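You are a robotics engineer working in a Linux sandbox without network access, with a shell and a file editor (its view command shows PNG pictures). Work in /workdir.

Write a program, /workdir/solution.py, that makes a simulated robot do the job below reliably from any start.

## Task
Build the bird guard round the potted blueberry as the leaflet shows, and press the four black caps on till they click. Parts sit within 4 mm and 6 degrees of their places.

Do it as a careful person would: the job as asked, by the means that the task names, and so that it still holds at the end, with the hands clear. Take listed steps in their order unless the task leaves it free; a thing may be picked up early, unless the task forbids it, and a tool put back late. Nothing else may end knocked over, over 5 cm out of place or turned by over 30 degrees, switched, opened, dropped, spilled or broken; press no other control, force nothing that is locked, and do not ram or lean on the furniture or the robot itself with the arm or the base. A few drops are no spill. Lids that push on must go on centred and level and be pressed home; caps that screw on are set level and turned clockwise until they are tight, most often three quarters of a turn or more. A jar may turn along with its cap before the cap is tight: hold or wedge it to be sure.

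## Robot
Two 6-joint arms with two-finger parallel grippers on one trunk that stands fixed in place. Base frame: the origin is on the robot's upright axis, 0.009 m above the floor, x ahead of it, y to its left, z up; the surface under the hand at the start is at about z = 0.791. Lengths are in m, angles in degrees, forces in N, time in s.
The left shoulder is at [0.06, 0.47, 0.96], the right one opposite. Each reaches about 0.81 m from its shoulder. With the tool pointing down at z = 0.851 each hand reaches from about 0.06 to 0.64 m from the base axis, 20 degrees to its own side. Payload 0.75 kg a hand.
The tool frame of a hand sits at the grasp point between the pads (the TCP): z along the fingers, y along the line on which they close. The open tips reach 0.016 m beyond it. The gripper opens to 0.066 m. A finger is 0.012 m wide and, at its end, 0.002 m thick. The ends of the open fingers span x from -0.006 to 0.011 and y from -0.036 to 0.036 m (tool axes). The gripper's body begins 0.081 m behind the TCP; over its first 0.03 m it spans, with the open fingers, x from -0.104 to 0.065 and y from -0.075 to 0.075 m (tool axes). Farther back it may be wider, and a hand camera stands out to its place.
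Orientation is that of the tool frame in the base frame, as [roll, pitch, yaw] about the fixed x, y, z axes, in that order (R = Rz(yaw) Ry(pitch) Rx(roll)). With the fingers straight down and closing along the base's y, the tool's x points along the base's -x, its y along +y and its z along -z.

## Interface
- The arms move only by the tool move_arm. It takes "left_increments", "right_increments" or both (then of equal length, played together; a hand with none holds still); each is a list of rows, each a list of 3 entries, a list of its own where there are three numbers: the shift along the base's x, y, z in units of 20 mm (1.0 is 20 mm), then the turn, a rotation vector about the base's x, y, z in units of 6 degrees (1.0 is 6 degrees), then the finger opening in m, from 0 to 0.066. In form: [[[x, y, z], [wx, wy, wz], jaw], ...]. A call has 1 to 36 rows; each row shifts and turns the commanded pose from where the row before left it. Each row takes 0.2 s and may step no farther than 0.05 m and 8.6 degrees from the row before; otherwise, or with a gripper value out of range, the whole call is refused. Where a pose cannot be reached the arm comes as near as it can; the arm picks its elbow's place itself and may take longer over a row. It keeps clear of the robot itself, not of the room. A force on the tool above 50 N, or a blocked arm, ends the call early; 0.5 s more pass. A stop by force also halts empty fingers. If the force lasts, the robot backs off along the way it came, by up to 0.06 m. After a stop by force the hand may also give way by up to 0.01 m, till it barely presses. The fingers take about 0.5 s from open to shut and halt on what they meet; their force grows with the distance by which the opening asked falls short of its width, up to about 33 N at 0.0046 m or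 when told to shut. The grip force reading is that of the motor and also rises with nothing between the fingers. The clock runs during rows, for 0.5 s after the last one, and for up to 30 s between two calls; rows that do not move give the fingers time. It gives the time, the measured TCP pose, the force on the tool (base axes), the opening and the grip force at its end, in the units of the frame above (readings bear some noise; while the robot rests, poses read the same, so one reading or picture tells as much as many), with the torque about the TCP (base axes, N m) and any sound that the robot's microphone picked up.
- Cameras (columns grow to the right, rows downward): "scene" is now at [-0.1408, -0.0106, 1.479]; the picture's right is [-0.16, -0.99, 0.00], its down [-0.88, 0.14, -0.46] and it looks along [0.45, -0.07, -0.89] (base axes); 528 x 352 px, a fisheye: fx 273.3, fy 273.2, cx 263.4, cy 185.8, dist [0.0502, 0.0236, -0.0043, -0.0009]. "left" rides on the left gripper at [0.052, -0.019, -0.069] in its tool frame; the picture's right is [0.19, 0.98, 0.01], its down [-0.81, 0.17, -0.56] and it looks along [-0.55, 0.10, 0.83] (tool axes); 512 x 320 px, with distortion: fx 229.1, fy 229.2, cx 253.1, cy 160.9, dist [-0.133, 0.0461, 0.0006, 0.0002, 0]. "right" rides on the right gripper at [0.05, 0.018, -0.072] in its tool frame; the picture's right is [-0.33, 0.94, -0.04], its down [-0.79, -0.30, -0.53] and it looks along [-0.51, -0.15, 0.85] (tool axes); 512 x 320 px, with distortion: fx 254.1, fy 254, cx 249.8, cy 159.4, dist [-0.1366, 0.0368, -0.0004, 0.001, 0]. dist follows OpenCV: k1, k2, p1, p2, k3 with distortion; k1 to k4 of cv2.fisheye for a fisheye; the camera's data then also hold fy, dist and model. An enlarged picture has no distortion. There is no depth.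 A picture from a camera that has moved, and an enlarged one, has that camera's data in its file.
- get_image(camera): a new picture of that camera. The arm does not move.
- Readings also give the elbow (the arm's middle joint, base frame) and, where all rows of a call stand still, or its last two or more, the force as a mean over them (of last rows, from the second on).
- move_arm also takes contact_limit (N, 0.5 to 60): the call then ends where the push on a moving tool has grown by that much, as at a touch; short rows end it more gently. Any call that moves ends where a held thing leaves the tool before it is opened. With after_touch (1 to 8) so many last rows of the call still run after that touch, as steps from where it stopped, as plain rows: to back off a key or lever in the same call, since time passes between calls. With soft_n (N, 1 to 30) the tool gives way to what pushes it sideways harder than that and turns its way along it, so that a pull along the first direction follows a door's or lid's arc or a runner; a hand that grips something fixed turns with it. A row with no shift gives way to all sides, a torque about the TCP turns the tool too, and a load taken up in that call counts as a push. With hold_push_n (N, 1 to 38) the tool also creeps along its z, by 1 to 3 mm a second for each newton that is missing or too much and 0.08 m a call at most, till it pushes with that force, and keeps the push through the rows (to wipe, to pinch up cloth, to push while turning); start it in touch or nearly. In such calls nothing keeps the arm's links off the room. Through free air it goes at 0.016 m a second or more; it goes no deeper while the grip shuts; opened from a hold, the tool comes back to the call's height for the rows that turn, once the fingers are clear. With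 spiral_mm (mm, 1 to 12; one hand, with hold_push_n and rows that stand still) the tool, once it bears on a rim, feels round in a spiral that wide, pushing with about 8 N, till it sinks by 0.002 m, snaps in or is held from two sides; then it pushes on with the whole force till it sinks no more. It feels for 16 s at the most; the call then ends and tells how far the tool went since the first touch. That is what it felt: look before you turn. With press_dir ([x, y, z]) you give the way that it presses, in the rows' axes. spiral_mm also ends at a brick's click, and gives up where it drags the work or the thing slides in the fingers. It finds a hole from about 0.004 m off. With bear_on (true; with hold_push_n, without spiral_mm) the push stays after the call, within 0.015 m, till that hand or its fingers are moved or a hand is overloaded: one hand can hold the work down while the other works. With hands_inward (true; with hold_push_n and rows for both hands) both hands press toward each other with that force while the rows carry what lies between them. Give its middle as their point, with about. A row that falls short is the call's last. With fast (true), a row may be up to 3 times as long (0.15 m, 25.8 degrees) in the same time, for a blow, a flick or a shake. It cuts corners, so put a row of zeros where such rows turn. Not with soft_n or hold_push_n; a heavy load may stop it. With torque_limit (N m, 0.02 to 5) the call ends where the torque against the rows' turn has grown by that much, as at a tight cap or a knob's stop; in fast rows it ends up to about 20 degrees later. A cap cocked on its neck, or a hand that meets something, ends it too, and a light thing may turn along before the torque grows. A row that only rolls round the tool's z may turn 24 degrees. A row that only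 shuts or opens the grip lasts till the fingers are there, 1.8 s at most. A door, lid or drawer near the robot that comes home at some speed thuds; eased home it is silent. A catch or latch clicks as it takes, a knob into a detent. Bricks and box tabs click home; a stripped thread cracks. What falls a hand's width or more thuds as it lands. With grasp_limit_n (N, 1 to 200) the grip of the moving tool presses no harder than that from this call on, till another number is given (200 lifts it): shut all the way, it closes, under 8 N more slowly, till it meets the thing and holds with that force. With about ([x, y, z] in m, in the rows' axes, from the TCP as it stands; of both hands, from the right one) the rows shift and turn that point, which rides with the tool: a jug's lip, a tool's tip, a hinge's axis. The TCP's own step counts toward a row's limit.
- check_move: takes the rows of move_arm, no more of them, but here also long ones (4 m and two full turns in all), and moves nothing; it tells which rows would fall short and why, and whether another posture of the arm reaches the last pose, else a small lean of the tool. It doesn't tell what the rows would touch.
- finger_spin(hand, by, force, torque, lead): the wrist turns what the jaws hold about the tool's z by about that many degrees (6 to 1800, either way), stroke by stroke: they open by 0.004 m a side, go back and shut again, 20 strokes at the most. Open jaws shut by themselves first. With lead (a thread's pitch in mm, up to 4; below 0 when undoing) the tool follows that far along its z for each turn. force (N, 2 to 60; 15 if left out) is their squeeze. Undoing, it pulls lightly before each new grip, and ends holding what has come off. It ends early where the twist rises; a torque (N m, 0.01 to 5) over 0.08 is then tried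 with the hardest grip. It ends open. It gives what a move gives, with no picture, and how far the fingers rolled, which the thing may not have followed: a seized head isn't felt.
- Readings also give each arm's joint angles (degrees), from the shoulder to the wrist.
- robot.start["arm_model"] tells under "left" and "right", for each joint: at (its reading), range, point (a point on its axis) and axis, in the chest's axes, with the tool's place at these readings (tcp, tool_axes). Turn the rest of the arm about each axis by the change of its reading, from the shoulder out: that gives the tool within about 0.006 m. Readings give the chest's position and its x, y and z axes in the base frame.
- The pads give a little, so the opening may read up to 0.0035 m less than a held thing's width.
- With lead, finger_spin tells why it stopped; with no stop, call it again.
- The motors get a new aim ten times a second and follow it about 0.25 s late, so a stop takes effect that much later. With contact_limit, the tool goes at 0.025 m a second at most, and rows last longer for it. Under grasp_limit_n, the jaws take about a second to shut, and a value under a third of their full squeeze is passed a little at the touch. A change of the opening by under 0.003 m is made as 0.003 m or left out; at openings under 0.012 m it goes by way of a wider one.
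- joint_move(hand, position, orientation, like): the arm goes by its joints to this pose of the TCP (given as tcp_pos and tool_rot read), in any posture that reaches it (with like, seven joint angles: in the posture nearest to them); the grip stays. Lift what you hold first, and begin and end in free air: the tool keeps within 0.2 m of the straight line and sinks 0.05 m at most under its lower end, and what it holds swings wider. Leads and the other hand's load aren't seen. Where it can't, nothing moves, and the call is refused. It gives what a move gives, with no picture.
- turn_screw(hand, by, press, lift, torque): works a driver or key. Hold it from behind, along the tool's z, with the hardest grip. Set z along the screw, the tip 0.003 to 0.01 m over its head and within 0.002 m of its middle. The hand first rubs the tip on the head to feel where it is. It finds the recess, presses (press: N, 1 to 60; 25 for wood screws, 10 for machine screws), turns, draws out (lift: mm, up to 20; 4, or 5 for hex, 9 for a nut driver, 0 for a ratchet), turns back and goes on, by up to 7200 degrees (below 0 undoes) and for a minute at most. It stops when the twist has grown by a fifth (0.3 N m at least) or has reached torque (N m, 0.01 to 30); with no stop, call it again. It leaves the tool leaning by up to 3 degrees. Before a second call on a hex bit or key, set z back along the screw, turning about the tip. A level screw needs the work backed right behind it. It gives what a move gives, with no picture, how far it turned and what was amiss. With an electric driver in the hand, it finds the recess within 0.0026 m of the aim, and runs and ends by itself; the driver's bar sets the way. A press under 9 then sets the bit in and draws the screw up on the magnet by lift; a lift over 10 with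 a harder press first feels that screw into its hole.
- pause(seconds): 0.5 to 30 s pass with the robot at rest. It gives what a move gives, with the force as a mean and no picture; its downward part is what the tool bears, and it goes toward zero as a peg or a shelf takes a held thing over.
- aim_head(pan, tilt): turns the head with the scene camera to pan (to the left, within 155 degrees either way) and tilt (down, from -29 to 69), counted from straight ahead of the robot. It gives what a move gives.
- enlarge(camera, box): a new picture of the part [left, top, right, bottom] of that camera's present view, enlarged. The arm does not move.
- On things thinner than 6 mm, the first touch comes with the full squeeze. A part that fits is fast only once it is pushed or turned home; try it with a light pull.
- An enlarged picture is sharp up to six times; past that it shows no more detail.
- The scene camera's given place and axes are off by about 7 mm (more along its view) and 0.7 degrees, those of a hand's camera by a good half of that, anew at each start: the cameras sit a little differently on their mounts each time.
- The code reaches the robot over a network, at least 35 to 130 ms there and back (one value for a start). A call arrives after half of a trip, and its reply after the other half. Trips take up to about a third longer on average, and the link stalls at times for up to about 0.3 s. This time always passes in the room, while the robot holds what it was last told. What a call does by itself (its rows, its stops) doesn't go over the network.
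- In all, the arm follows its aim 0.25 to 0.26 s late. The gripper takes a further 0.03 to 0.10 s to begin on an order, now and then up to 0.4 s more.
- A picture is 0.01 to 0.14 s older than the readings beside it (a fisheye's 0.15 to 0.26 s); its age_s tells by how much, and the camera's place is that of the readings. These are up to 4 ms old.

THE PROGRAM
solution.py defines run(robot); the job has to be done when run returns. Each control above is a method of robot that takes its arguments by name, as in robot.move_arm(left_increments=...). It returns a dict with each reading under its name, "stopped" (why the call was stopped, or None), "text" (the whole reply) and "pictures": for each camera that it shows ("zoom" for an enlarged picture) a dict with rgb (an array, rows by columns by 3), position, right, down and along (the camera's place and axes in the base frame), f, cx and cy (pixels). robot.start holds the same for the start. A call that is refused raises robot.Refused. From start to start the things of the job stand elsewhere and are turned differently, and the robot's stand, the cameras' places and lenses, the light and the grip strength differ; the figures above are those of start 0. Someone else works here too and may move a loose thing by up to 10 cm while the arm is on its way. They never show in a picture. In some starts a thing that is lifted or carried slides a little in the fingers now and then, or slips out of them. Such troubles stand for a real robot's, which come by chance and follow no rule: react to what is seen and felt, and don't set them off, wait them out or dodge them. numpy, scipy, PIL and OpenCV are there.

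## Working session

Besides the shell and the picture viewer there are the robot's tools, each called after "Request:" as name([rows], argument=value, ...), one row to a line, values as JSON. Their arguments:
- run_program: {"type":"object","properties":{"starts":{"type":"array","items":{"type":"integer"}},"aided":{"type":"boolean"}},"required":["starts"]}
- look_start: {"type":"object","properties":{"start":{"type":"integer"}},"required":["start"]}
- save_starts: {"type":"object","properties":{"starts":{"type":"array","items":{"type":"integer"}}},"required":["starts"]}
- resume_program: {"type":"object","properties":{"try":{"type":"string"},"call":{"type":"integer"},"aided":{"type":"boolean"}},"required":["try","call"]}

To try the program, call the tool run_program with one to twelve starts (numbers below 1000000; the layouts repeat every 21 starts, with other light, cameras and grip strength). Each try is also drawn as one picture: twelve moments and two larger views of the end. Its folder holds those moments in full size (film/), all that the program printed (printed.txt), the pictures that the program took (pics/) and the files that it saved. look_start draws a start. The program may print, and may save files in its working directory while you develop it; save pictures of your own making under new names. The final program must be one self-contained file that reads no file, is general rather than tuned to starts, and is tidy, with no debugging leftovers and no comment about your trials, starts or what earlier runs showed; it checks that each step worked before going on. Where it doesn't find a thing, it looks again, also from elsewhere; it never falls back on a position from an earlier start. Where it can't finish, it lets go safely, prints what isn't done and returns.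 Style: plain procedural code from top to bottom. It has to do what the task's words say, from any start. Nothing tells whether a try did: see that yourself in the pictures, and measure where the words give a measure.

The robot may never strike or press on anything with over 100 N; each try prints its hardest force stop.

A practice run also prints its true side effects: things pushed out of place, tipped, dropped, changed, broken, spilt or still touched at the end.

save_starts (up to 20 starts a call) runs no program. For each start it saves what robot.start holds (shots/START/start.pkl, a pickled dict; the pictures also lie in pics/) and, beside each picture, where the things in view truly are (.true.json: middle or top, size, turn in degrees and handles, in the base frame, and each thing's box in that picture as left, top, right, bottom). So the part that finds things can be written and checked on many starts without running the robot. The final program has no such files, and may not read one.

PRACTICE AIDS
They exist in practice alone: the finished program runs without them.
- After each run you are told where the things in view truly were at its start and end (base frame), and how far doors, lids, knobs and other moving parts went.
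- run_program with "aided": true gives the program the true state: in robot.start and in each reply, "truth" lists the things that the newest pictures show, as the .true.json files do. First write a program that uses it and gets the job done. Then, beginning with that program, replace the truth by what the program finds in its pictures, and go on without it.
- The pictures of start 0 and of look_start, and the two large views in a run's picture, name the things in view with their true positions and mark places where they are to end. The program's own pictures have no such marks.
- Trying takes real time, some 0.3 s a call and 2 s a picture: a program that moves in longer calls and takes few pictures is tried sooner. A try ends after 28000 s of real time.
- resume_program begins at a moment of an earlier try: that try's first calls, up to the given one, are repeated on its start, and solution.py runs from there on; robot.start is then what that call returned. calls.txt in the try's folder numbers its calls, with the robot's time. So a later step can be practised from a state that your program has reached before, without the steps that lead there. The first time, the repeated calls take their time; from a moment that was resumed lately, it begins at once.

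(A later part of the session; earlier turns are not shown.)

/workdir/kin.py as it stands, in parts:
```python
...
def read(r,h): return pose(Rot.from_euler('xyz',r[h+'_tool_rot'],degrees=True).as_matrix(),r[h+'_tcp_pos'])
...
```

Request:
run_program(starts=[148,149,150,151,152,153,154,155,156,157,158,159], aided=false)

```text
start 148: the program ran to its end; ended at 1069 s after 684 calls; force stops 0; side effects: none; picture: runs/045_start148/film.png
truly, at the start (base frame, m): grooved post middle [0.557, 0.333, 0.908], turned -179.0 degrees; mesh panel middle [0.574, 0.213, 0.883], turned -85.0 degrees; grooved post middle [0.484, 0.327, 0.908], turned 95.0 degrees; mesh panel middle [0.524, 0.209, 0.883], turned -85.0 degrees; grooved post middle [0.411, 0.321, 0.908], turned 95.0 degrees; mesh panel middle [0.47, 0.205, 0.883], turned -85.0 degrees; grooved post middle [0.338, 0.316, 0.908], turned 95.0 degrees; mesh panel middle [0.422, 0.201, 0.883], turned -85.0 degrees; little saucer middle [0.376, -0.149, 0.819], turned -85.0 degrees; potted blueberry middle [0.383, -0.26, 0.887], turned -85.0 degrees; mesh roof middle [0.54, -0.248, 0.826], turned -85.0 degrees; bird scarer middle [0.55, -0.12, 0.848], turned -85.0 degrees; post cap middle [0.274, 0.037, 0.809], turned -171.0 degrees; post cap middle [0.339, 0.129, 0.822], turned 147.0 degrees; post cap middle [0.297, 0.286, 0.822], turned -160.0 degrees; post cap middle [0.653, 0.154, 0.809], turned -150.0 degrees
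truly, at the end (base frame, m): grooved post middle [0.529, 0.106, 0.914], turned -167.0 degrees; mesh panel middle [0.545, 0.036, 0.916], turned -77.0 degrees; grooved post middle [0.42, -0.07, 0.914], turned 103.0 degrees; mesh panel middle [0.491, -0.053, 0.916], turned -167.0 degrees; grooved post middle [0.386, 0.073, 0.914], turned -167.0 degrees; mesh panel middle [0.457, 0.089, 0.916], turned 13.0 degrees; grooved post middle [0.562, -0.036, 0.914], turned 13.0 degrees; mesh panel middle [0.404, 0.001, 0.916], turned -77.0 degrees; little saucer middle [0.473, 0.019, 0.824], turned 137.0 degrees; potted blueberry middle [0.473, 0.018, 0.897], turned -32.0 degrees; mesh roof middle [0.476, 0.018, 1.008], turned 13.0 degrees; bird scarer middle [0.476, 0.018, 1.035], turned -78.0 degrees; post cap middle [0.529, 0.106, 1.014], turned 96.0 degrees; post cap middle [0.562, -0.036, 1.014], turned -127.0 degrees; post cap middle [0.42, -0.07, 1.014], turned 152.0 degrees; post cap middle [0.386, 0.073, 1.014], turned -86.0 degrees
The bird guard is built, and all four caps have clicked.

start 149: the simulator could not run this start; take another

start 150: the simulator could not run this start; take another

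start 151: the program ran to its end; ended at 1165 s after 681 calls; force stops 0; side effects: none; picture: runs/045_start151/film.png
truly, at the start (base frame, m): grooved post middle [0.601, 0.34, 0.91], turned 90.0 degrees; mesh panel middle [0.604, 0.223, 0.886], turned -90.0 degrees; grooved post middle [0.53, 0.34, 0.91], turned 90.0 degrees; mesh panel middle [0.555, 0.223, 0.886], turned -90.0 degrees; grooved post middle [0.459, 0.34, 0.91], turned -86.0 degrees; mesh panel middle [0.51, 0.222, 0.886], turned -90.0 degrees; grooved post middle [0.388, 0.339, 0.91], turned 90.0 degrees; mesh panel middle [0.457, 0.222, 0.886], turned -90.0 degrees; little saucer middle [0.39, -0.112, 0.824], turned -90.0 degrees; potted blueberry middle [0.389, -0.221, 0.89], turned -90.0 degrees; mesh roof middle [0.542, -0.221, 0.831], turned -90.0 degrees; bird scarer middle [0.56, -0.097, 0.852], turned -90.0 degrees; post cap middle [0.456, 0.407, 0.814], turned -63.0 degrees; post cap middle [0.412, 0.382, 0.815], turned 163.0 degrees; sown clay pot middle [0.501, -0.501, 0.848], turned -128.0 degrees; small spray bottle trigger middle [0.642, -0.488, 0.983], turned to -0.0 degrees (shut 0.0, open 20.0)
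truly, at the end (base frame, m): grooved post middle [0.418, 0.099, 0.916], turned -172.0 degrees; mesh panel middle [0.569, 0.049, 0.918], turned -82.0 degrees; grooved post middle [0.558, 0.119, 0.916], turned 98.0 degrees; mesh panel middle [0.508, -0.032, 0.918], turned -172.0 degrees; grooved post middle [0.438, -0.042, 0.916], turned -82.0 degrees; mesh panel middle [0.487, 0.109, 0.918], turned 8.0 degrees; grooved post middle [0.578, -0.022, 0.916], turned -82.0 degrees; mesh panel middle [0.428, 0.029, 0.918], turned -82.0 degrees; little saucer middle [0.497, 0.038, 0.829], turned -62.0 degrees; potted blueberry middle [0.497, 0.036, 0.9], turned -31.0 degrees; mesh roof middle [0.499, 0.039, 1.007], turned 8.0 degrees; bird scarer middle [0.499, 0.039, 1.034], turned -83.0 degrees; post cap middle [0.578, -0.022, 1.013], turned -123.0 degrees; post cap middle [0.438, -0.042, 1.013], turned 126.0 degrees; post cap middle [0.418, 0.099, 1.013], turned 9.0 degrees; post cap middle [0.558, 0.119, 1.013], turned -28.0 degrees
truly, parts that move: small spray bottle trigger turns from 0 (shut) to 20 (open) degrees: -0 at the start, -0 to -0 on the way, -0 at the end
Setback: the scarer has turned in the fingers.
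The bird guard is built, and all four caps have clicked.

start 152: the program ran to its end; ended at 941 s after 731 calls; force stops 0; side effects: none; picture: runs/045_start152/film.png
truly, at the start (base frame, m): grooved post middle [0.631, 0.252, 0.918], turned 173.0 degrees; mesh panel middle [0.624, 0.132, 0.892], turned -95.0 degrees; grooved post middle [0.558, 0.258, 0.918], turned 85.0 degrees; mesh panel middle [0.573, 0.136, 0.892], turned -95.0 degrees; grooved post middle [0.485, 0.265, 0.918], turned 85.0 degrees; mesh panel middle [0.527, 0.14, 0.892], turned -95.0 degrees; grooved post middle [0.413, 0.271, 0.918], turned -97.0 degrees; mesh panel middle [0.472, 0.145, 0.892], turned -95.0 degrees; little saucer middle [0.373, -0.192, 0.828], turned -95.0 degrees; potted blueberry middle [0.327, -0.363, 0.897], turned -128.0 degrees; mesh roof middle [0.519, -0.317, 0.836], turned -95.0 degrees; bird scarer middle [0.549, -0.192, 0.857], turned -95.0 degrees; post cap middle [0.365, 0.186, 0.832], turned 83.0 degrees; post cap middle [0.309, 0.067, 0.819], turned 149.0 degrees; post cap middle [0.402, 0.116, 0.832], turned -29.0 degrees; post cap middle [0.29, -0.129, 0.819], turned 130.0 degrees
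truly, at the end (base frame, m): grooved post middle [0.443, 0.023, 0.924], turned 167.0 degrees; mesh panel middle [0.426, -0.047, 0.925], turned -103.0 degrees; grooved post middle [0.41, -0.119, 0.924], turned 77.0 degrees; mesh panel middle [0.482, -0.135, 0.925], turned 167.0 degrees; grooved post middle [0.553, -0.152, 0.924], turned -13.0 degrees; mesh panel middle [0.513, 0.007, 0.925], turned -13.0 degrees; grooved post middle [0.585, -0.009, 0.924], turned -103.0 degrees; mesh panel middle [0.569, -0.081, 0.925], turned -103.0 degrees; little saucer middle [0.498, -0.063, 0.834], turned 142.0 degrees; potted blueberry middle [0.496, -0.064, 0.906], turned -70.0 degrees; mesh roof middle [0.498, -0.064, 1.017], turned -103.0 degrees; bird scarer middle [0.498, -0.064, 1.044], turned -106.0 degrees; post cap middle [0.41, -0.119, 1.023], turned 108.0 degrees; post cap middle [0.585, -0.009, 1.023], turned -175.0 degrees; post cap middle [0.553, -0.152, 1.023], turned -115.0 degrees; post cap middle [0.443, 0.023, 1.023], turned 143.0 degrees
The bird guard is built, and all four caps have clicked.

start 153: the program ran to its end; ended at 1089 s after 733 calls; force stops 0; side effects: none; picture: runs/045_start153/film.png
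truly, at the start (base frame, m): grooved post middle [0.578, 0.269, 0.91], turned 88.0 degrees; mesh panel middle [0.579, 0.152, 0.886], turned -92.0 degrees; grooved post middle [0.507, 0.272, 0.91], turned 88.0 degrees; mesh panel middle [0.532, 0.154, 0.886], turned -92.0 degrees; grooved post middle [0.436, 0.274, 0.91], turned 88.0 degrees; mesh panel middle [0.48, 0.155, 0.886], turned -92.0 degrees; grooved post middle [0.365, 0.276, 0.91], turned -2.0 degrees; mesh panel middle [0.434, 0.157, 0.886], turned -92.0 degrees; little saucer middle [0.351, -0.174, 0.824], turned -92.0 degrees; potted blueberry middle [0.346, -0.282, 0.89], turned -92.0 degrees; mesh roof middle [0.498, -0.288, 0.831], turned -92.0 degrees; bird scarer middle [0.521, -0.166, 0.852], turned -92.0 degrees; post cap middle [0.415, 0.331, 0.815], turned -167.0 degrees; post cap middle [0.462, 0.356, 0.815], turned 115.0 degrees; guard board middle [0.454, -0.041, 0.819], turned -92.0 degrees; guard base middle [0.492, -0.042, 0.831], turned -92.0 degrees
truly, at the end (base frame, m): grooved post middle [0.522, -0.124, 0.916], turned 81.0 degrees; mesh panel middle [0.453, -0.113, 0.918], turned 171.0 degrees; grooved post middle [0.406, 0.039, 0.916], turned 171.0 degrees; mesh panel middle [0.476, 0.027, 0.918], turned -9.0 degrees; grooved post middle [0.383, -0.101, 0.916], turned 81.0 degrees; mesh panel middle [0.533, -0.055, 0.918], turned -100.0 degrees; grooved post middle [0.546, 0.016, 0.916], turned -9.0 degrees; mesh panel middle [0.394, -0.031, 0.918], turned -99.0 degrees; little saucer middle [0.465, -0.043, 0.829], turned -39.0 degrees; potted blueberry middle [0.463, -0.043, 0.899], turned -51.0 degrees; mesh roof middle [0.465, -0.042, 1.007], turned -99.0 degrees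; bird scarer middle [0.465, -0.042, 1.033], turned -100.0 degrees; post cap middle [0.383, -0.101, 1.013], turned 151.0 degrees; post cap middle [0.546, 0.016, 1.013], turned 80.0 degrees; post cap middle [0.522, -0.124, 1.013], turned -136.0 degrees; post cap middle [0.406, 0.039, 1.013], turned -150.0 degrees
Setback: the plant does not go into its place.
The bird guard is built, and all four caps have clicked.

start 154: the simulator could not run this start; take another

start 155: the simulator could not run this start; take another

start 156: the program ran to its end; ended at 941 s after 613 calls; force stops 0; side effects: none; picture: runs/045_start156/film.png
truly, at the start (base frame, m): grooved post middle [0.567, 0.342, 0.914], turned 97.0 degrees; mesh panel middle [0.583, 0.222, 0.889], turned -86.0 degrees; grooved post middle [0.494, 0.336, 0.914], turned 94.0 degrees; mesh panel middle [0.533, 0.219, 0.889], turned -86.0 degrees; grooved post middle [0.421, 0.331, 0.914], turned 94.0 degrees; mesh panel middle [0.482, 0.215, 0.889], turned -86.0 degrees; grooved post middle [0.349, 0.326, 0.914], turned 94.0 degrees; mesh panel middle [0.432, 0.211, 0.889], turned -86.0 degrees; little saucer middle [0.384, -0.136, 0.825], turned -86.0 degrees; potted blueberry middle [0.391, -0.247, 0.893], turned -86.0 degrees; mesh roof middle [0.547, -0.236, 0.833], turned -86.0 degrees; bird scarer middle [0.557, -0.109, 0.854], turned -86.0 degrees; post cap middle [0.349, 0.036, 0.828], turned 84.0 degrees; post cap middle [0.287, 0.127, 0.816], turned 140.0 degrees; post cap middle [0.303, -0.129, 0.816], turned 48.0 degrees; post cap middle [0.274, 0.283, 0.816], turned 162.0 degrees
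truly, at the end (base frame, m): grooved post middle [0.54, 0.116, 0.92], turned 103.0 degrees; mesh panel middle [0.556, 0.045, 0.922], turned -77.0 degrees; grooved post middle [0.43, -0.058, 0.92], turned 103.0 degrees; mesh panel middle [0.502, -0.042, 0.922], turned -167.0 degrees; grooved post middle [0.398, 0.084, 0.92], turned -167.0 degrees; mesh panel middle [0.47, 0.101, 0.922], turned 13.0 degrees; grooved post middle [0.572, -0.026, 0.92], turned -77.0 degrees; mesh panel middle [0.414, 0.012, 0.922], turned -77.0 degrees; little saucer middle [0.485, 0.03, 0.831], turned 146.0 degrees; potted blueberry middle [0.484, 0.028, 0.903], turned -33.0 degrees; mesh roof middle [0.487, 0.029, 1.013], turned 13.0 degrees; bird scarer middle [0.486, 0.029, 1.04], turned -138.0 degrees; post cap middle [0.54, 0.116, 1.019], turned 106.0 degrees; post cap middle [0.43, -0.058, 1.019], turned 103.0 degrees; post cap middle [0.572, -0.026, 1.019], turned -119.0 degrees; post cap middle [0.398, 0.084, 1.019], turned -179.0 degrees
The bird guard is built, and all four caps have clicked.

start 157: the program ran to its end; ended at 1092 s after 674 calls; force stops 0; side effects: none; picture: runs/045_start157/film.png
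truly, at the start (base frame, m): grooved post middle [0.537, 0.293, 0.913], turned 91.0 degrees; mesh panel middle [0.542, 0.171, 0.887], turned -89.0 degrees; grooved post middle [0.463, 0.291, 0.913], turned 91.0 degrees; mesh panel middle [0.491, 0.17, 0.887], turned -89.0 degrees; grooved post middle [0.39, 0.29, 0.913], turned 91.0 degrees; mesh panel middle [0.44, 0.17, 0.887], turned -89.0 degrees; grooved post middle [0.316, 0.289, 0.913], turned 91.0 degrees; mesh panel middle [0.389, 0.169, 0.887], turned -89.0 degrees; little saucer middle [0.325, -0.178, 0.823], turned -89.0 degrees; potted blueberry middle [0.325, -0.29, 0.892], turned -89.0 degrees; mesh roof middle [0.483, -0.288, 0.83], turned -89.0 degrees; bird scarer middle [0.5, -0.16, 0.852], turned -89.0 degrees; post cap middle [0.515, 0.355, 0.814], turned 130.0 degrees; post cap middle [0.608, 0.256, 0.814], turned -49.0 degrees; post cap middle [0.243, -0.126, 0.813], turned -171.0 degrees; post cap middle [0.244, 0.22, 0.817], turned -176.0 degrees
truly, at the end (base frame, m): grooved post middle [0.52, 0.041, 0.918], turned 172.0 degrees; mesh panel middle [0.51, -0.032, 0.92], turned -98.0 degrees; grooved post middle [0.5, -0.104, 0.918], turned 82.0 degrees; mesh panel middle [0.428, -0.095, 0.92], turned 173.0 degrees; grooved post middle [0.355, -0.085, 0.918], turned 172.0 degrees; mesh panel middle [0.447, 0.05, 0.92], turned -8.0 degrees; grooved post middle [0.374, 0.061, 0.918], turned 172.0 degrees; mesh panel middle [0.364, -0.012, 0.92], turned -97.0 degrees; little saucer middle [0.437, -0.022, 0.829], turned -149.0 degrees; potted blueberry middle [0.435, -0.024, 0.901], turned -37.0 degrees; mesh roof middle [0.436, -0.021, 1.012], turned -8.0 degrees; bird scarer middle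 [0.437, -0.022, 1.04], turned -100.0 degrees; post cap middle [0.52, 0.041, 1.019], turned 94.0 degrees; post cap middle [0.355, -0.085, 1.019], turned 85.0 degrees; post cap middle [0.5, -0.104, 1.019], turned -75.0 degrees; post cap middle [0.374, 0.061, 1.019], turned 64.0 degrees
The bird guard is built, and all four caps have clicked.

start 158: the program ran to its end; ended at 1056 s after 666 calls; force stops 0; side effects: none; picture: runs/045_start158/film.png
truly, at the start (base frame, m): grooved post middle [0.611, 0.157, 0.918], turned 88.0 degrees; mesh panel middle [0.613, 0.036, 0.893], turned -92.0 degrees; grooved post middle [0.538, 0.16, 0.918], turned 88.0 degrees; mesh panel middle [0.558, 0.038, 0.893], turned -92.0 degrees; grooved post middle [0.465, 0.163, 0.918], turned 88.0 degrees; mesh panel middle [0.512, 0.04, 0.893], turned -92.0 degrees; grooved post middle [0.392, 0.166, 0.918], turned 88.0 degrees; mesh panel middle [0.461, 0.043, 0.893], turned -92.0 degrees; little saucer middle [0.372, -0.297, 0.829], turned -92.0 degrees; potted blueberry middle [0.366, -0.408, 0.898], turned -92.0 degrees; mesh roof middle [0.523, -0.415, 0.837], turned -92.0 degrees; bird scarer middle [0.315, -0.056, 0.846], turned 178.0 degrees; post cap middle [0.427, 0.047, 0.833], turned 142.0 degrees; post cap middle [0.291, -0.234, 0.82], turned 175.0 degrees; post cap middle [0.378, -0.063, 0.833], turned 150.0 degrees; post cap middle [0.312, 0.071, 0.824], turned 144.0 degrees
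truly, at the end (base frame, m): grooved post middle [0.428, -0.089, 0.924], turned 80.0 degrees; mesh panel middle [0.415, -0.162, 0.926], turned -100.0 degrees; grooved post middle [0.403, -0.233, 0.924], turned -10.0 degrees; mesh panel middle [0.499, -0.101, 0.926], turned 170.0 degrees; grooved post middle [0.547, -0.257, 0.924], turned -10.0 degrees; mesh panel middle [0.559, -0.187, 0.926], turned -100.0 degrees; grooved post middle [0.572, -0.114, 0.924], turned 80.0 degrees; mesh panel middle [0.474, -0.246, 0.926], turned 170.0 degrees; little saucer middle [0.487, -0.173, 0.835], turned -81.0 degrees; potted blueberry middle [0.484, -0.175, 0.907], turned -42.0 degrees; mesh roof middle [0.489, -0.173, 1.018], turned -100.0 degrees; bird scarer middle [0.489, -0.173, 1.045], turned -162.0 degrees; post cap middle [0.428, -0.089, 1.024], turned 171.0 degrees; post cap middle [0.547, -0.257, 1.024], turned -70.0 degrees; post cap middle [0.403, -0.233, 1.024], turned 137.0 degrees; post cap middle [0.572, -0.114, 1.024], turned 165.0 degrees
Setback: the roof is not seen where it should be.
The bird guard is built, and all four caps have clicked.

start 159: the program ran to its end; ended at 994 s after 612 calls; force stops 0; side effects: none; picture: runs/045_start159/film.png
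truly, at the start (base frame, m): grooved post middle [0.59, 0.227, 0.918], turned 85.0 degrees; mesh panel middle [0.587, 0.104, 0.892], turned -95.0 degrees; grooved post middle [0.516, 0.233, 0.918], turned 85.0 degrees; mesh panel middle [0.536, 0.108, 0.892], turned -95.0 degrees; grooved post middle [0.442, 0.24, 0.918], turned 85.0 degrees; mesh panel middle [0.484, 0.112, 0.892], turned -95.0 degrees; grooved post middle [0.368, 0.246, 0.918], turned 82.0 degrees; mesh panel middle [0.429, 0.117, 0.892], turned -95.0 degrees; little saucer middle [0.328, -0.226, 0.827], turned -95.0 degrees; potted blueberry middle [0.317, -0.339, 0.897], turned -95.0 degrees; mesh roof middle [0.476, -0.354, 0.835], turned -95.0 degrees; bird scarer middle [0.507, -0.227, 0.856], turned -95.0 degrees; post cap middle [0.329, 0.227, 0.83], turned 101.0 degrees; post cap middle [0.348, 0.034, 0.83], turned 158.0 degrees; post cap middle [0.27, 0.002, 0.817], turned 171.0 degrees; post cap middle [0.319, 0.154, 0.83], turned 29.0 degrees
truly, at the end (base frame, m): grooved post middle [0.397, -0.006, 0.924], turned 167.0 degrees; mesh panel middle [0.382, -0.079, 0.926], turned -102.0 degrees; grooved post middle [0.511, -0.184, 0.924], turned 77.0 degrees; mesh panel middle [0.527, -0.111, 0.926], turned -103.0 degrees; grooved post middle [0.365, -0.152, 0.924], turned -13.0 degrees; mesh panel middle [0.438, -0.167, 0.926], turned 167.0 degrees; grooved post middle [0.543, -0.039, 0.924], turned 77.0 degrees; mesh panel middle [0.471, -0.023, 0.926], turned -13.0 degrees; little saucer middle [0.454, -0.095, 0.833], turned 110.0 degrees; potted blueberry middle [0.453, -0.095, 0.907], turned -57.0 degrees; mesh roof middle [0.453, -0.094, 1.019], turned -102.0 degrees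; bird scarer middle [0.454, -0.094, 1.047], turned -105.0 degrees; post cap middle [0.397, -0.006, 1.026], turned 149.0 degrees; post cap middle [0.511, -0.184, 1.026], turned -136.0 degrees; post cap middle [0.365, -0.152, 1.026], turned -109.0 degrees; post cap middle [0.543, -0.039, 1.026], turned 95.0 degrees
The bird guard is built, and all four caps have clicked.
```

```bash
cd /workdir && ls && wc -l solution.py && md5sum solution.py && cat mk.sh && diff -rq src old/src_045; python -m pyflakes solution.py 2>&1 | head
```

```text
__pycache__
cal4.pkl
calx4.pkl
capf0.pkl
capf1.pkl
capg.pkl
capidx.pkl
capr0.pkl
capr1.pkl
caps_019.pkl
capset0.pkl
capset1.pkl
cl.py
dev.py
devlib.py
drop.py
e.py
ed.py
exp1.py
exp2.py
exp3.py
exp4.py
exp5.py
exp6.py
exp7.py
gb.py
kin.py
lay.py
lev.pkl
lg.sh
mk.sh
mont.py
mot0.py
o1.txt
o2.txt
off.py
old
pics
rg.sh
rs.sh
runs
scarer_views.pkl
sh.py
shots
solution.py
src
start0
t1.py
t10.py
t100.py
t101.py
t11.py
t12.py
t12b.py
t13.py
t14.py
t15.py
t16.py
t17.py
t18.py
t19.py
t2.py
t20.py
t21.py
t22.py
t23.py
t24.py
t25.py
t26.py
t27.py
t28.py
t29.py
t3.py
t30.py
t31.py
t32.py
t33.py
t34.py
t35.py
t36.py
t37.py
t38.py
t39.py
t4.py
t40.py
t41.py
t42.py
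t43.py
t44.py
t45.py
t46.py
t47.py
t48.py
t49.py
t5.py
t50.py
t51.py
t52.py
t53.py
t54.py
t55.py
t56.py
t57.py
t58.py
t59.py
t6.py
t60.py
t61.py
t62.py
t63.py
t64.py
t65.py
t66.py
t67.py
t68.py
t69.py
t7.py
t70.py
t71.py
t72.py
t73.py
t74.py
t75.py
t76.py
t77.py
t78.py
t79.py
t8.py
t80.py
t81.py
t82.py
t83.py
t84.py
t85.py
t86.py
t87.py
t9.py
t90.py
t91.py
t92.py
t93.py
t94.py
t95.py
t96.py
t97.py
t98.py
t99.py
tr.py
truth.py
v
vis.py
x_drop.py
x_pouch.py
x_pouch2.py
x_seatdrop.py
2435 solution.py
6026aa280e76965589dd6afa028d6f15  solution.py
#!/bin/bash
# mk.sh            -> final program;  mk.sh dev < experiment -> with harness
cd /workdir; python3 - <<'PY'
import glob
open('solution.py','w').write('\n\n\n'.join(open(f).read().strip('\n') for f in sorted(glob.glob('src/[a-z]_*.py')))+'\n')
PY
if [ "$1" = dev ]; then cat dev.py >> solution.py; cat >> solution.py; fi
python3 -m py_compile solution.py && wc -l solution.py
python3.13: No module named pyflakes
```

```bash
cd /workdir && python3 - <<'EOF'
import ast,re
src=open('solution.py').read()
t=ast.parse(src)
names={}
for n in t.body:
    if isinstance(n,(ast.FunctionDef,ast.ClassDef)): names[n.name]=n.lineno
    elif isinstance(n,ast.Assign):
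        for tg in n.targets:
            for m in ast.walk(tg):
                if isinstance(m,ast.Name): names[m.id]=n.lineno
    elif isinstance(n,(ast.Import,ast.ImportFrom)):
        for a in n.names: names[(a.asname or a.name).split('.')[0]]=n.lineno
used={}
for m in ast.walk(t):
    if isinstance(m,ast.Name) and isinstance(m.ctx,ast.Load): used[m.id]=used.get(m.id,0)+1
print('unused top-level:',[k for k in names if k not in used])
# unused locals / args
for f in ast.walk(t):
    if isinstance(f,ast.FunctionDef):
        st={m.id for m in ast.walk(f) if isinstance(m,ast.Name) and isinstance(m.ctx,ast.Store)}|{a.arg for a in f.args.args}
        ld={m.id for m in ast.walk(f) if isinstance(m,ast.Name) and isinstance(m.ctx,ast.Load)}
        u=[s for s in st-ld if s!='_']
        if u: print(f.name,u)
import builtins
allst={m.id for m in ast.walk(t) if isinstance(m,ast.Name) and isinstance(m.ctx,ast.Store)}|{a.arg for f in ast.walk(t) if isinstance(f,(ast.FunctionDef,ast.Lambda)) for a in f.args.args+f.args.kwonlyargs+([f.args.vararg] if f.args.vararg else [])+([f.args.kwarg] if f.args.kwarg else [])}|set(names)|{f.name for f in ast.walk(t) if isinstance(f,ast.FunctionDef)}|{h.name for h in ast.walk(t) if isinstance(h,ast.ExceptHandler)}
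print('undefined:',[k for k in used if k not in allst and not hasattr(builtins,k)])
EOF
grep -n -i -E "truth|open\(|imwrite|pickle|\blog\(|debug|TODO|trial|earlier run|start [0-9]|run 0" solution.py | head -20; grep -n "print(" solution.py
```

```text
unused top-level: ['run']
undefined: []
501:        image = np.log(view['image'])
933:        r, g, b = cv2.split(np.log(cv2.blur(view['image'], (3, 3)) / view['white']))
972:    light = np.log(colours_at(view, sides)) @ [2, 0, -1]
981:    shading = np.cov(np.log(colours_at(view, pixels)[0]).mean(1), normals[seen] @ [-0.3, 0, 1]) + 0.006 * np.eye(2)
2399:            print(f'Setback: {trouble}.')
2431:        print('The bird guard is built, and all four caps have clicked.')
2433:        print(f"Stopped, since {trouble}. Not fitted: {', '.join(kind for kind, _ in seats()[fitted:])}.")
```

```bash
cd /workdir && cat src/h_main.py
```

```text
# ---------------------------------------------------------------- the job

def wake(robot):
    """Take the first readings and raise both arms out of the view."""
    start = robot.start
    state.update({'robot': robot, 'lens': dict(start['pictures']), 'head error': np.eye(4), 'clicks': 0,
                  'board height': 0.81, 'keep high': True, 'in vain': [], 'upset': set(), 'searches': 0})
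    for hand in SIDE:
        mount = inv(read_pose(start, hand)) @ given_pose(start['pictures'][hand])
        arms[hand] = {'shoulder': shift(*shoulder(hand)), 'offsets': np.zeros(6), 'flex': np.zeros(6),
                      'given mount': mount, 'mount': mount, 'jaw': OPEN, 'held': None, 'slipped': False}
    take_readings(start)
    draw_robot()
    draw_kit(0.00102)
    for hand, arm in arms.items():
        arm['command'] = resting_command(hand)
        drawn_in = np.r_[arm['q'][0], REST[1:5], arm['q'][5]]
        drive(hand, np.vstack([np.linspace(a, b, int(stride(hand, a, b) / 0.03) + 2)[1:]
                               for a, b in ((arm['q'], drawn_in), (drawn_in, REST))]))


def candidates(kind, seat):
    """The parts to choose from: one in a hand, else one at the seat, else any that could topple, else all."""
    if not loose(kind):
        take_stock()
    if not loose(kind):
        search(kind)
    if not loose(kind):
        state['searches'] += 1
        raise Setback(f'no loose {kind} is to be found')
    held = [part for part in loose(kind) if holder(part)]
    there = [part for part in loose(kind) if stands_at(part, place(kind, seat))]
    return held or there or strays(kind) or loose(kind)


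def pick_up(trip, seat):
    """Take a part and lift it. A cap close to the things round the kit is taken by the very tips and drawn away."""
    hand, part = trip['hand'], trip['part']
    kind, part['pose'] = part['kind'], trip['poses'][0]
    wary = kind == 'cap' and gap(body(part) + [0, 0, 0.02], barrier(state['room'])) < 0.012
    if take(hand, part, trip['grip'] @ shift(0.002 * wary, 0, -0.003 * wary)):
        if wary:
            feel(hand, forward(hand, arms[hand]['aim']) @ shift(0.006, 0, -0.018))
        lift(hand, headroom(part, place(kind, seat)))
        if kind != 'cap':
            match(part, look(body(part), margin=0.025))


def carry_on(parts, seat):
    """Take one of these parts one step nearer to the seat."""
    trip = plan(parts, things[0]['pose'] @ seat)
    hand, part = trip['hand'], trip['part']
    if not holder(part):
        pick_up(trip, seat)
    elif not gripped(hand):
        raise Setback(f"the {part['kind']} has slipped out of the {hand} hand")
    elif trip['way'] == 'hand over':
        hand_over(hand, trip['poses'][-1], trip['next grip'])
    elif trip['way'] == 'put down':
        put_down(hand, trip['poses'][-1])
    else:
        seat_part(hand, seat, trip['poses'][-1])


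def advance(kind, seat):
    """Say whether a part of this kind sits in the seat; if not, bring one nearer."""
    parts = candidates(kind, seat)
    if not holder(parts[0]) and stands_at(parts[0], place(kind, seat)) and sits(parts[0], seat):
        return True
    carry_on(parts, seat)
    return False


def inspect_panels():
    """Look from the side too, since the head cannot tell whether a panel stands in its holder or leans against it."""
    panels = sorted(loose('panel'), key=lambda part: part['pose'][X, 3])
    for hand, panel in zip(SIDE, panels[1:]):
        with suppress(Setback):
            watch(hand, panel)
    views = look(cloud(panels)) if panels else []
    for panel in panels:
        with suppress(Setback):
            match(panel, views)


def rack_panels():
    """Take a panel that could topple one step nearer to an empty holder; say whether none is left."""
    empty = [pose for pose in holder_poses('panel')
             if not any(in_holder(part, pose) and not holder(part) for part in loose('panel'))]
    if not any(map(holder, loose('panel'))) and not strays('panel'):
        return True
    state['seat'] = inv(things[0]['pose']) @ empty[0]
    carry_on(candidates('panel', state['seat']), state['seat'])
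    return False


def rake_caps(seat):
    """Use the last panel to push a cap that lies out of reach nearer; say whether there is no more to push."""
    panel = candidates('panel', seat)[0]
    for cap in [cap for cap in loose('cap') if remoteness(middle_of(cap)) > REACH]:
        hand = holder(panel) or nearer_hand(middle_of(cap))
        if not holder(panel):
            watch(hand, cap)
            match(cap, look(body(cap), margin=0.025))
        for trip in sorted(raking_plans(hand, panel, cap), key=lambda p: p['cost'])[:1]:
            if holder(panel):
                rake(hand, trip['swing'], cap)
            else:
                pick_up(trip, seat)
            return False
    return True


def reconsider(hand):
    """A held part that gives trouble again may not sit in the fingers as thought: measure it, or set a cap down."""
    part = arms[hand]['held']
    again, part['troublesome'] = part.get('troublesome'), True
    if again and part['kind'] == 'cap':
        lay_aside(hand)
        rest(hand)
    elif again:
        with suppress(Setback):
            watch(OTHER[hand], part)
            match(part, look(body(part), margin=0.025))
        rest(OTHER[hand])


def take_stock():
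    """After a setback, draw both arms back and see afresh where everything is."""
    dropped = []
    for hand, arm in arms.items():
        if arm['held'] is things[0]:
            let_go(hand)
            things[0]['pose'] = on_board(things[0]['pose'])
        if arm['held'] and not gripped(hand):
            dropped.append(arm['held'])
            things[:] = without(things, arm['held'])
            state['upset'].add(arm['held']['kind'])
            with suppress(Setback):
                let_go(hand)
        with suppress(Setback):
            if arm['held']:
                glide(hand, shift(z=headroom(arm['held'], things[0]['pose'] @ state['seat'])) @ tool_pose(hand))
            else:
                rest(hand)
    for hand, arm in arms.items():
        with suppress(Setback):
            if arm['held']:
                reconsider(hand)
    view, board = overview(), state['board']
    board['pose'] = best_match([view], 'board', [board['pose']], leeway(2, 0, 0, 0.7), blockers(board))[0]
    if not follow_guard([view]):
        pose, score = find_base(view)
        if score > SURE['base']:
            move_group(guard(), on_board(likest('base', pose, things[0]['pose'])))
            follow_guard([view])
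    if not any(arm['held'] for arm in arms.values()) and not any(map(found_in_seat, dropped)):
        find_all(view)


def persevere(step, *arguments):
    """Repeat a step till it says that it is done, and take stock after each setback."""
    for _ in range(30):
        try:
            if step(*arguments):
                return
        except Setback as trouble:
            print(f'Setback: {trouble}.')
            with suppress(Setback):
                take_stock()
    raise Setback('thirty attempts were not enough')


def leave_off():
    """Set down what the hands still hold, and draw them back."""
    for hand, arm in arms.items():
        with suppress(Setback):
            if arm['held']:
                lay_aside(hand)
        with suppress(Setback):
            rest(hand)


def run(robot):
    fitted = 0
    try:
        wake(robot)
        face_board()
        find_all(calibrate())
        inspect_panels()
        persevere(rack_panels)
        persevere(move_base)
        for kind, state['seat'] in seats():
            if kind == 'panel' and sum(t['kind'] == kind for t in guard()) == 3:
                if missing('cap'):
                    take_stock()
                persevere(rake_caps, state['seat'])
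            persevere(advance, kind, state['seat'])
            fitted += 1
        print('The bird guard is built, and all four caps have clicked.')
    except (Setback, robot.Refused) as trouble:
        print(f"Stopped, since {trouble}. Not fitted: {', '.join(kind for kind, _ in seats()[fitted:])}.")
    if things:
        leave_off()
```

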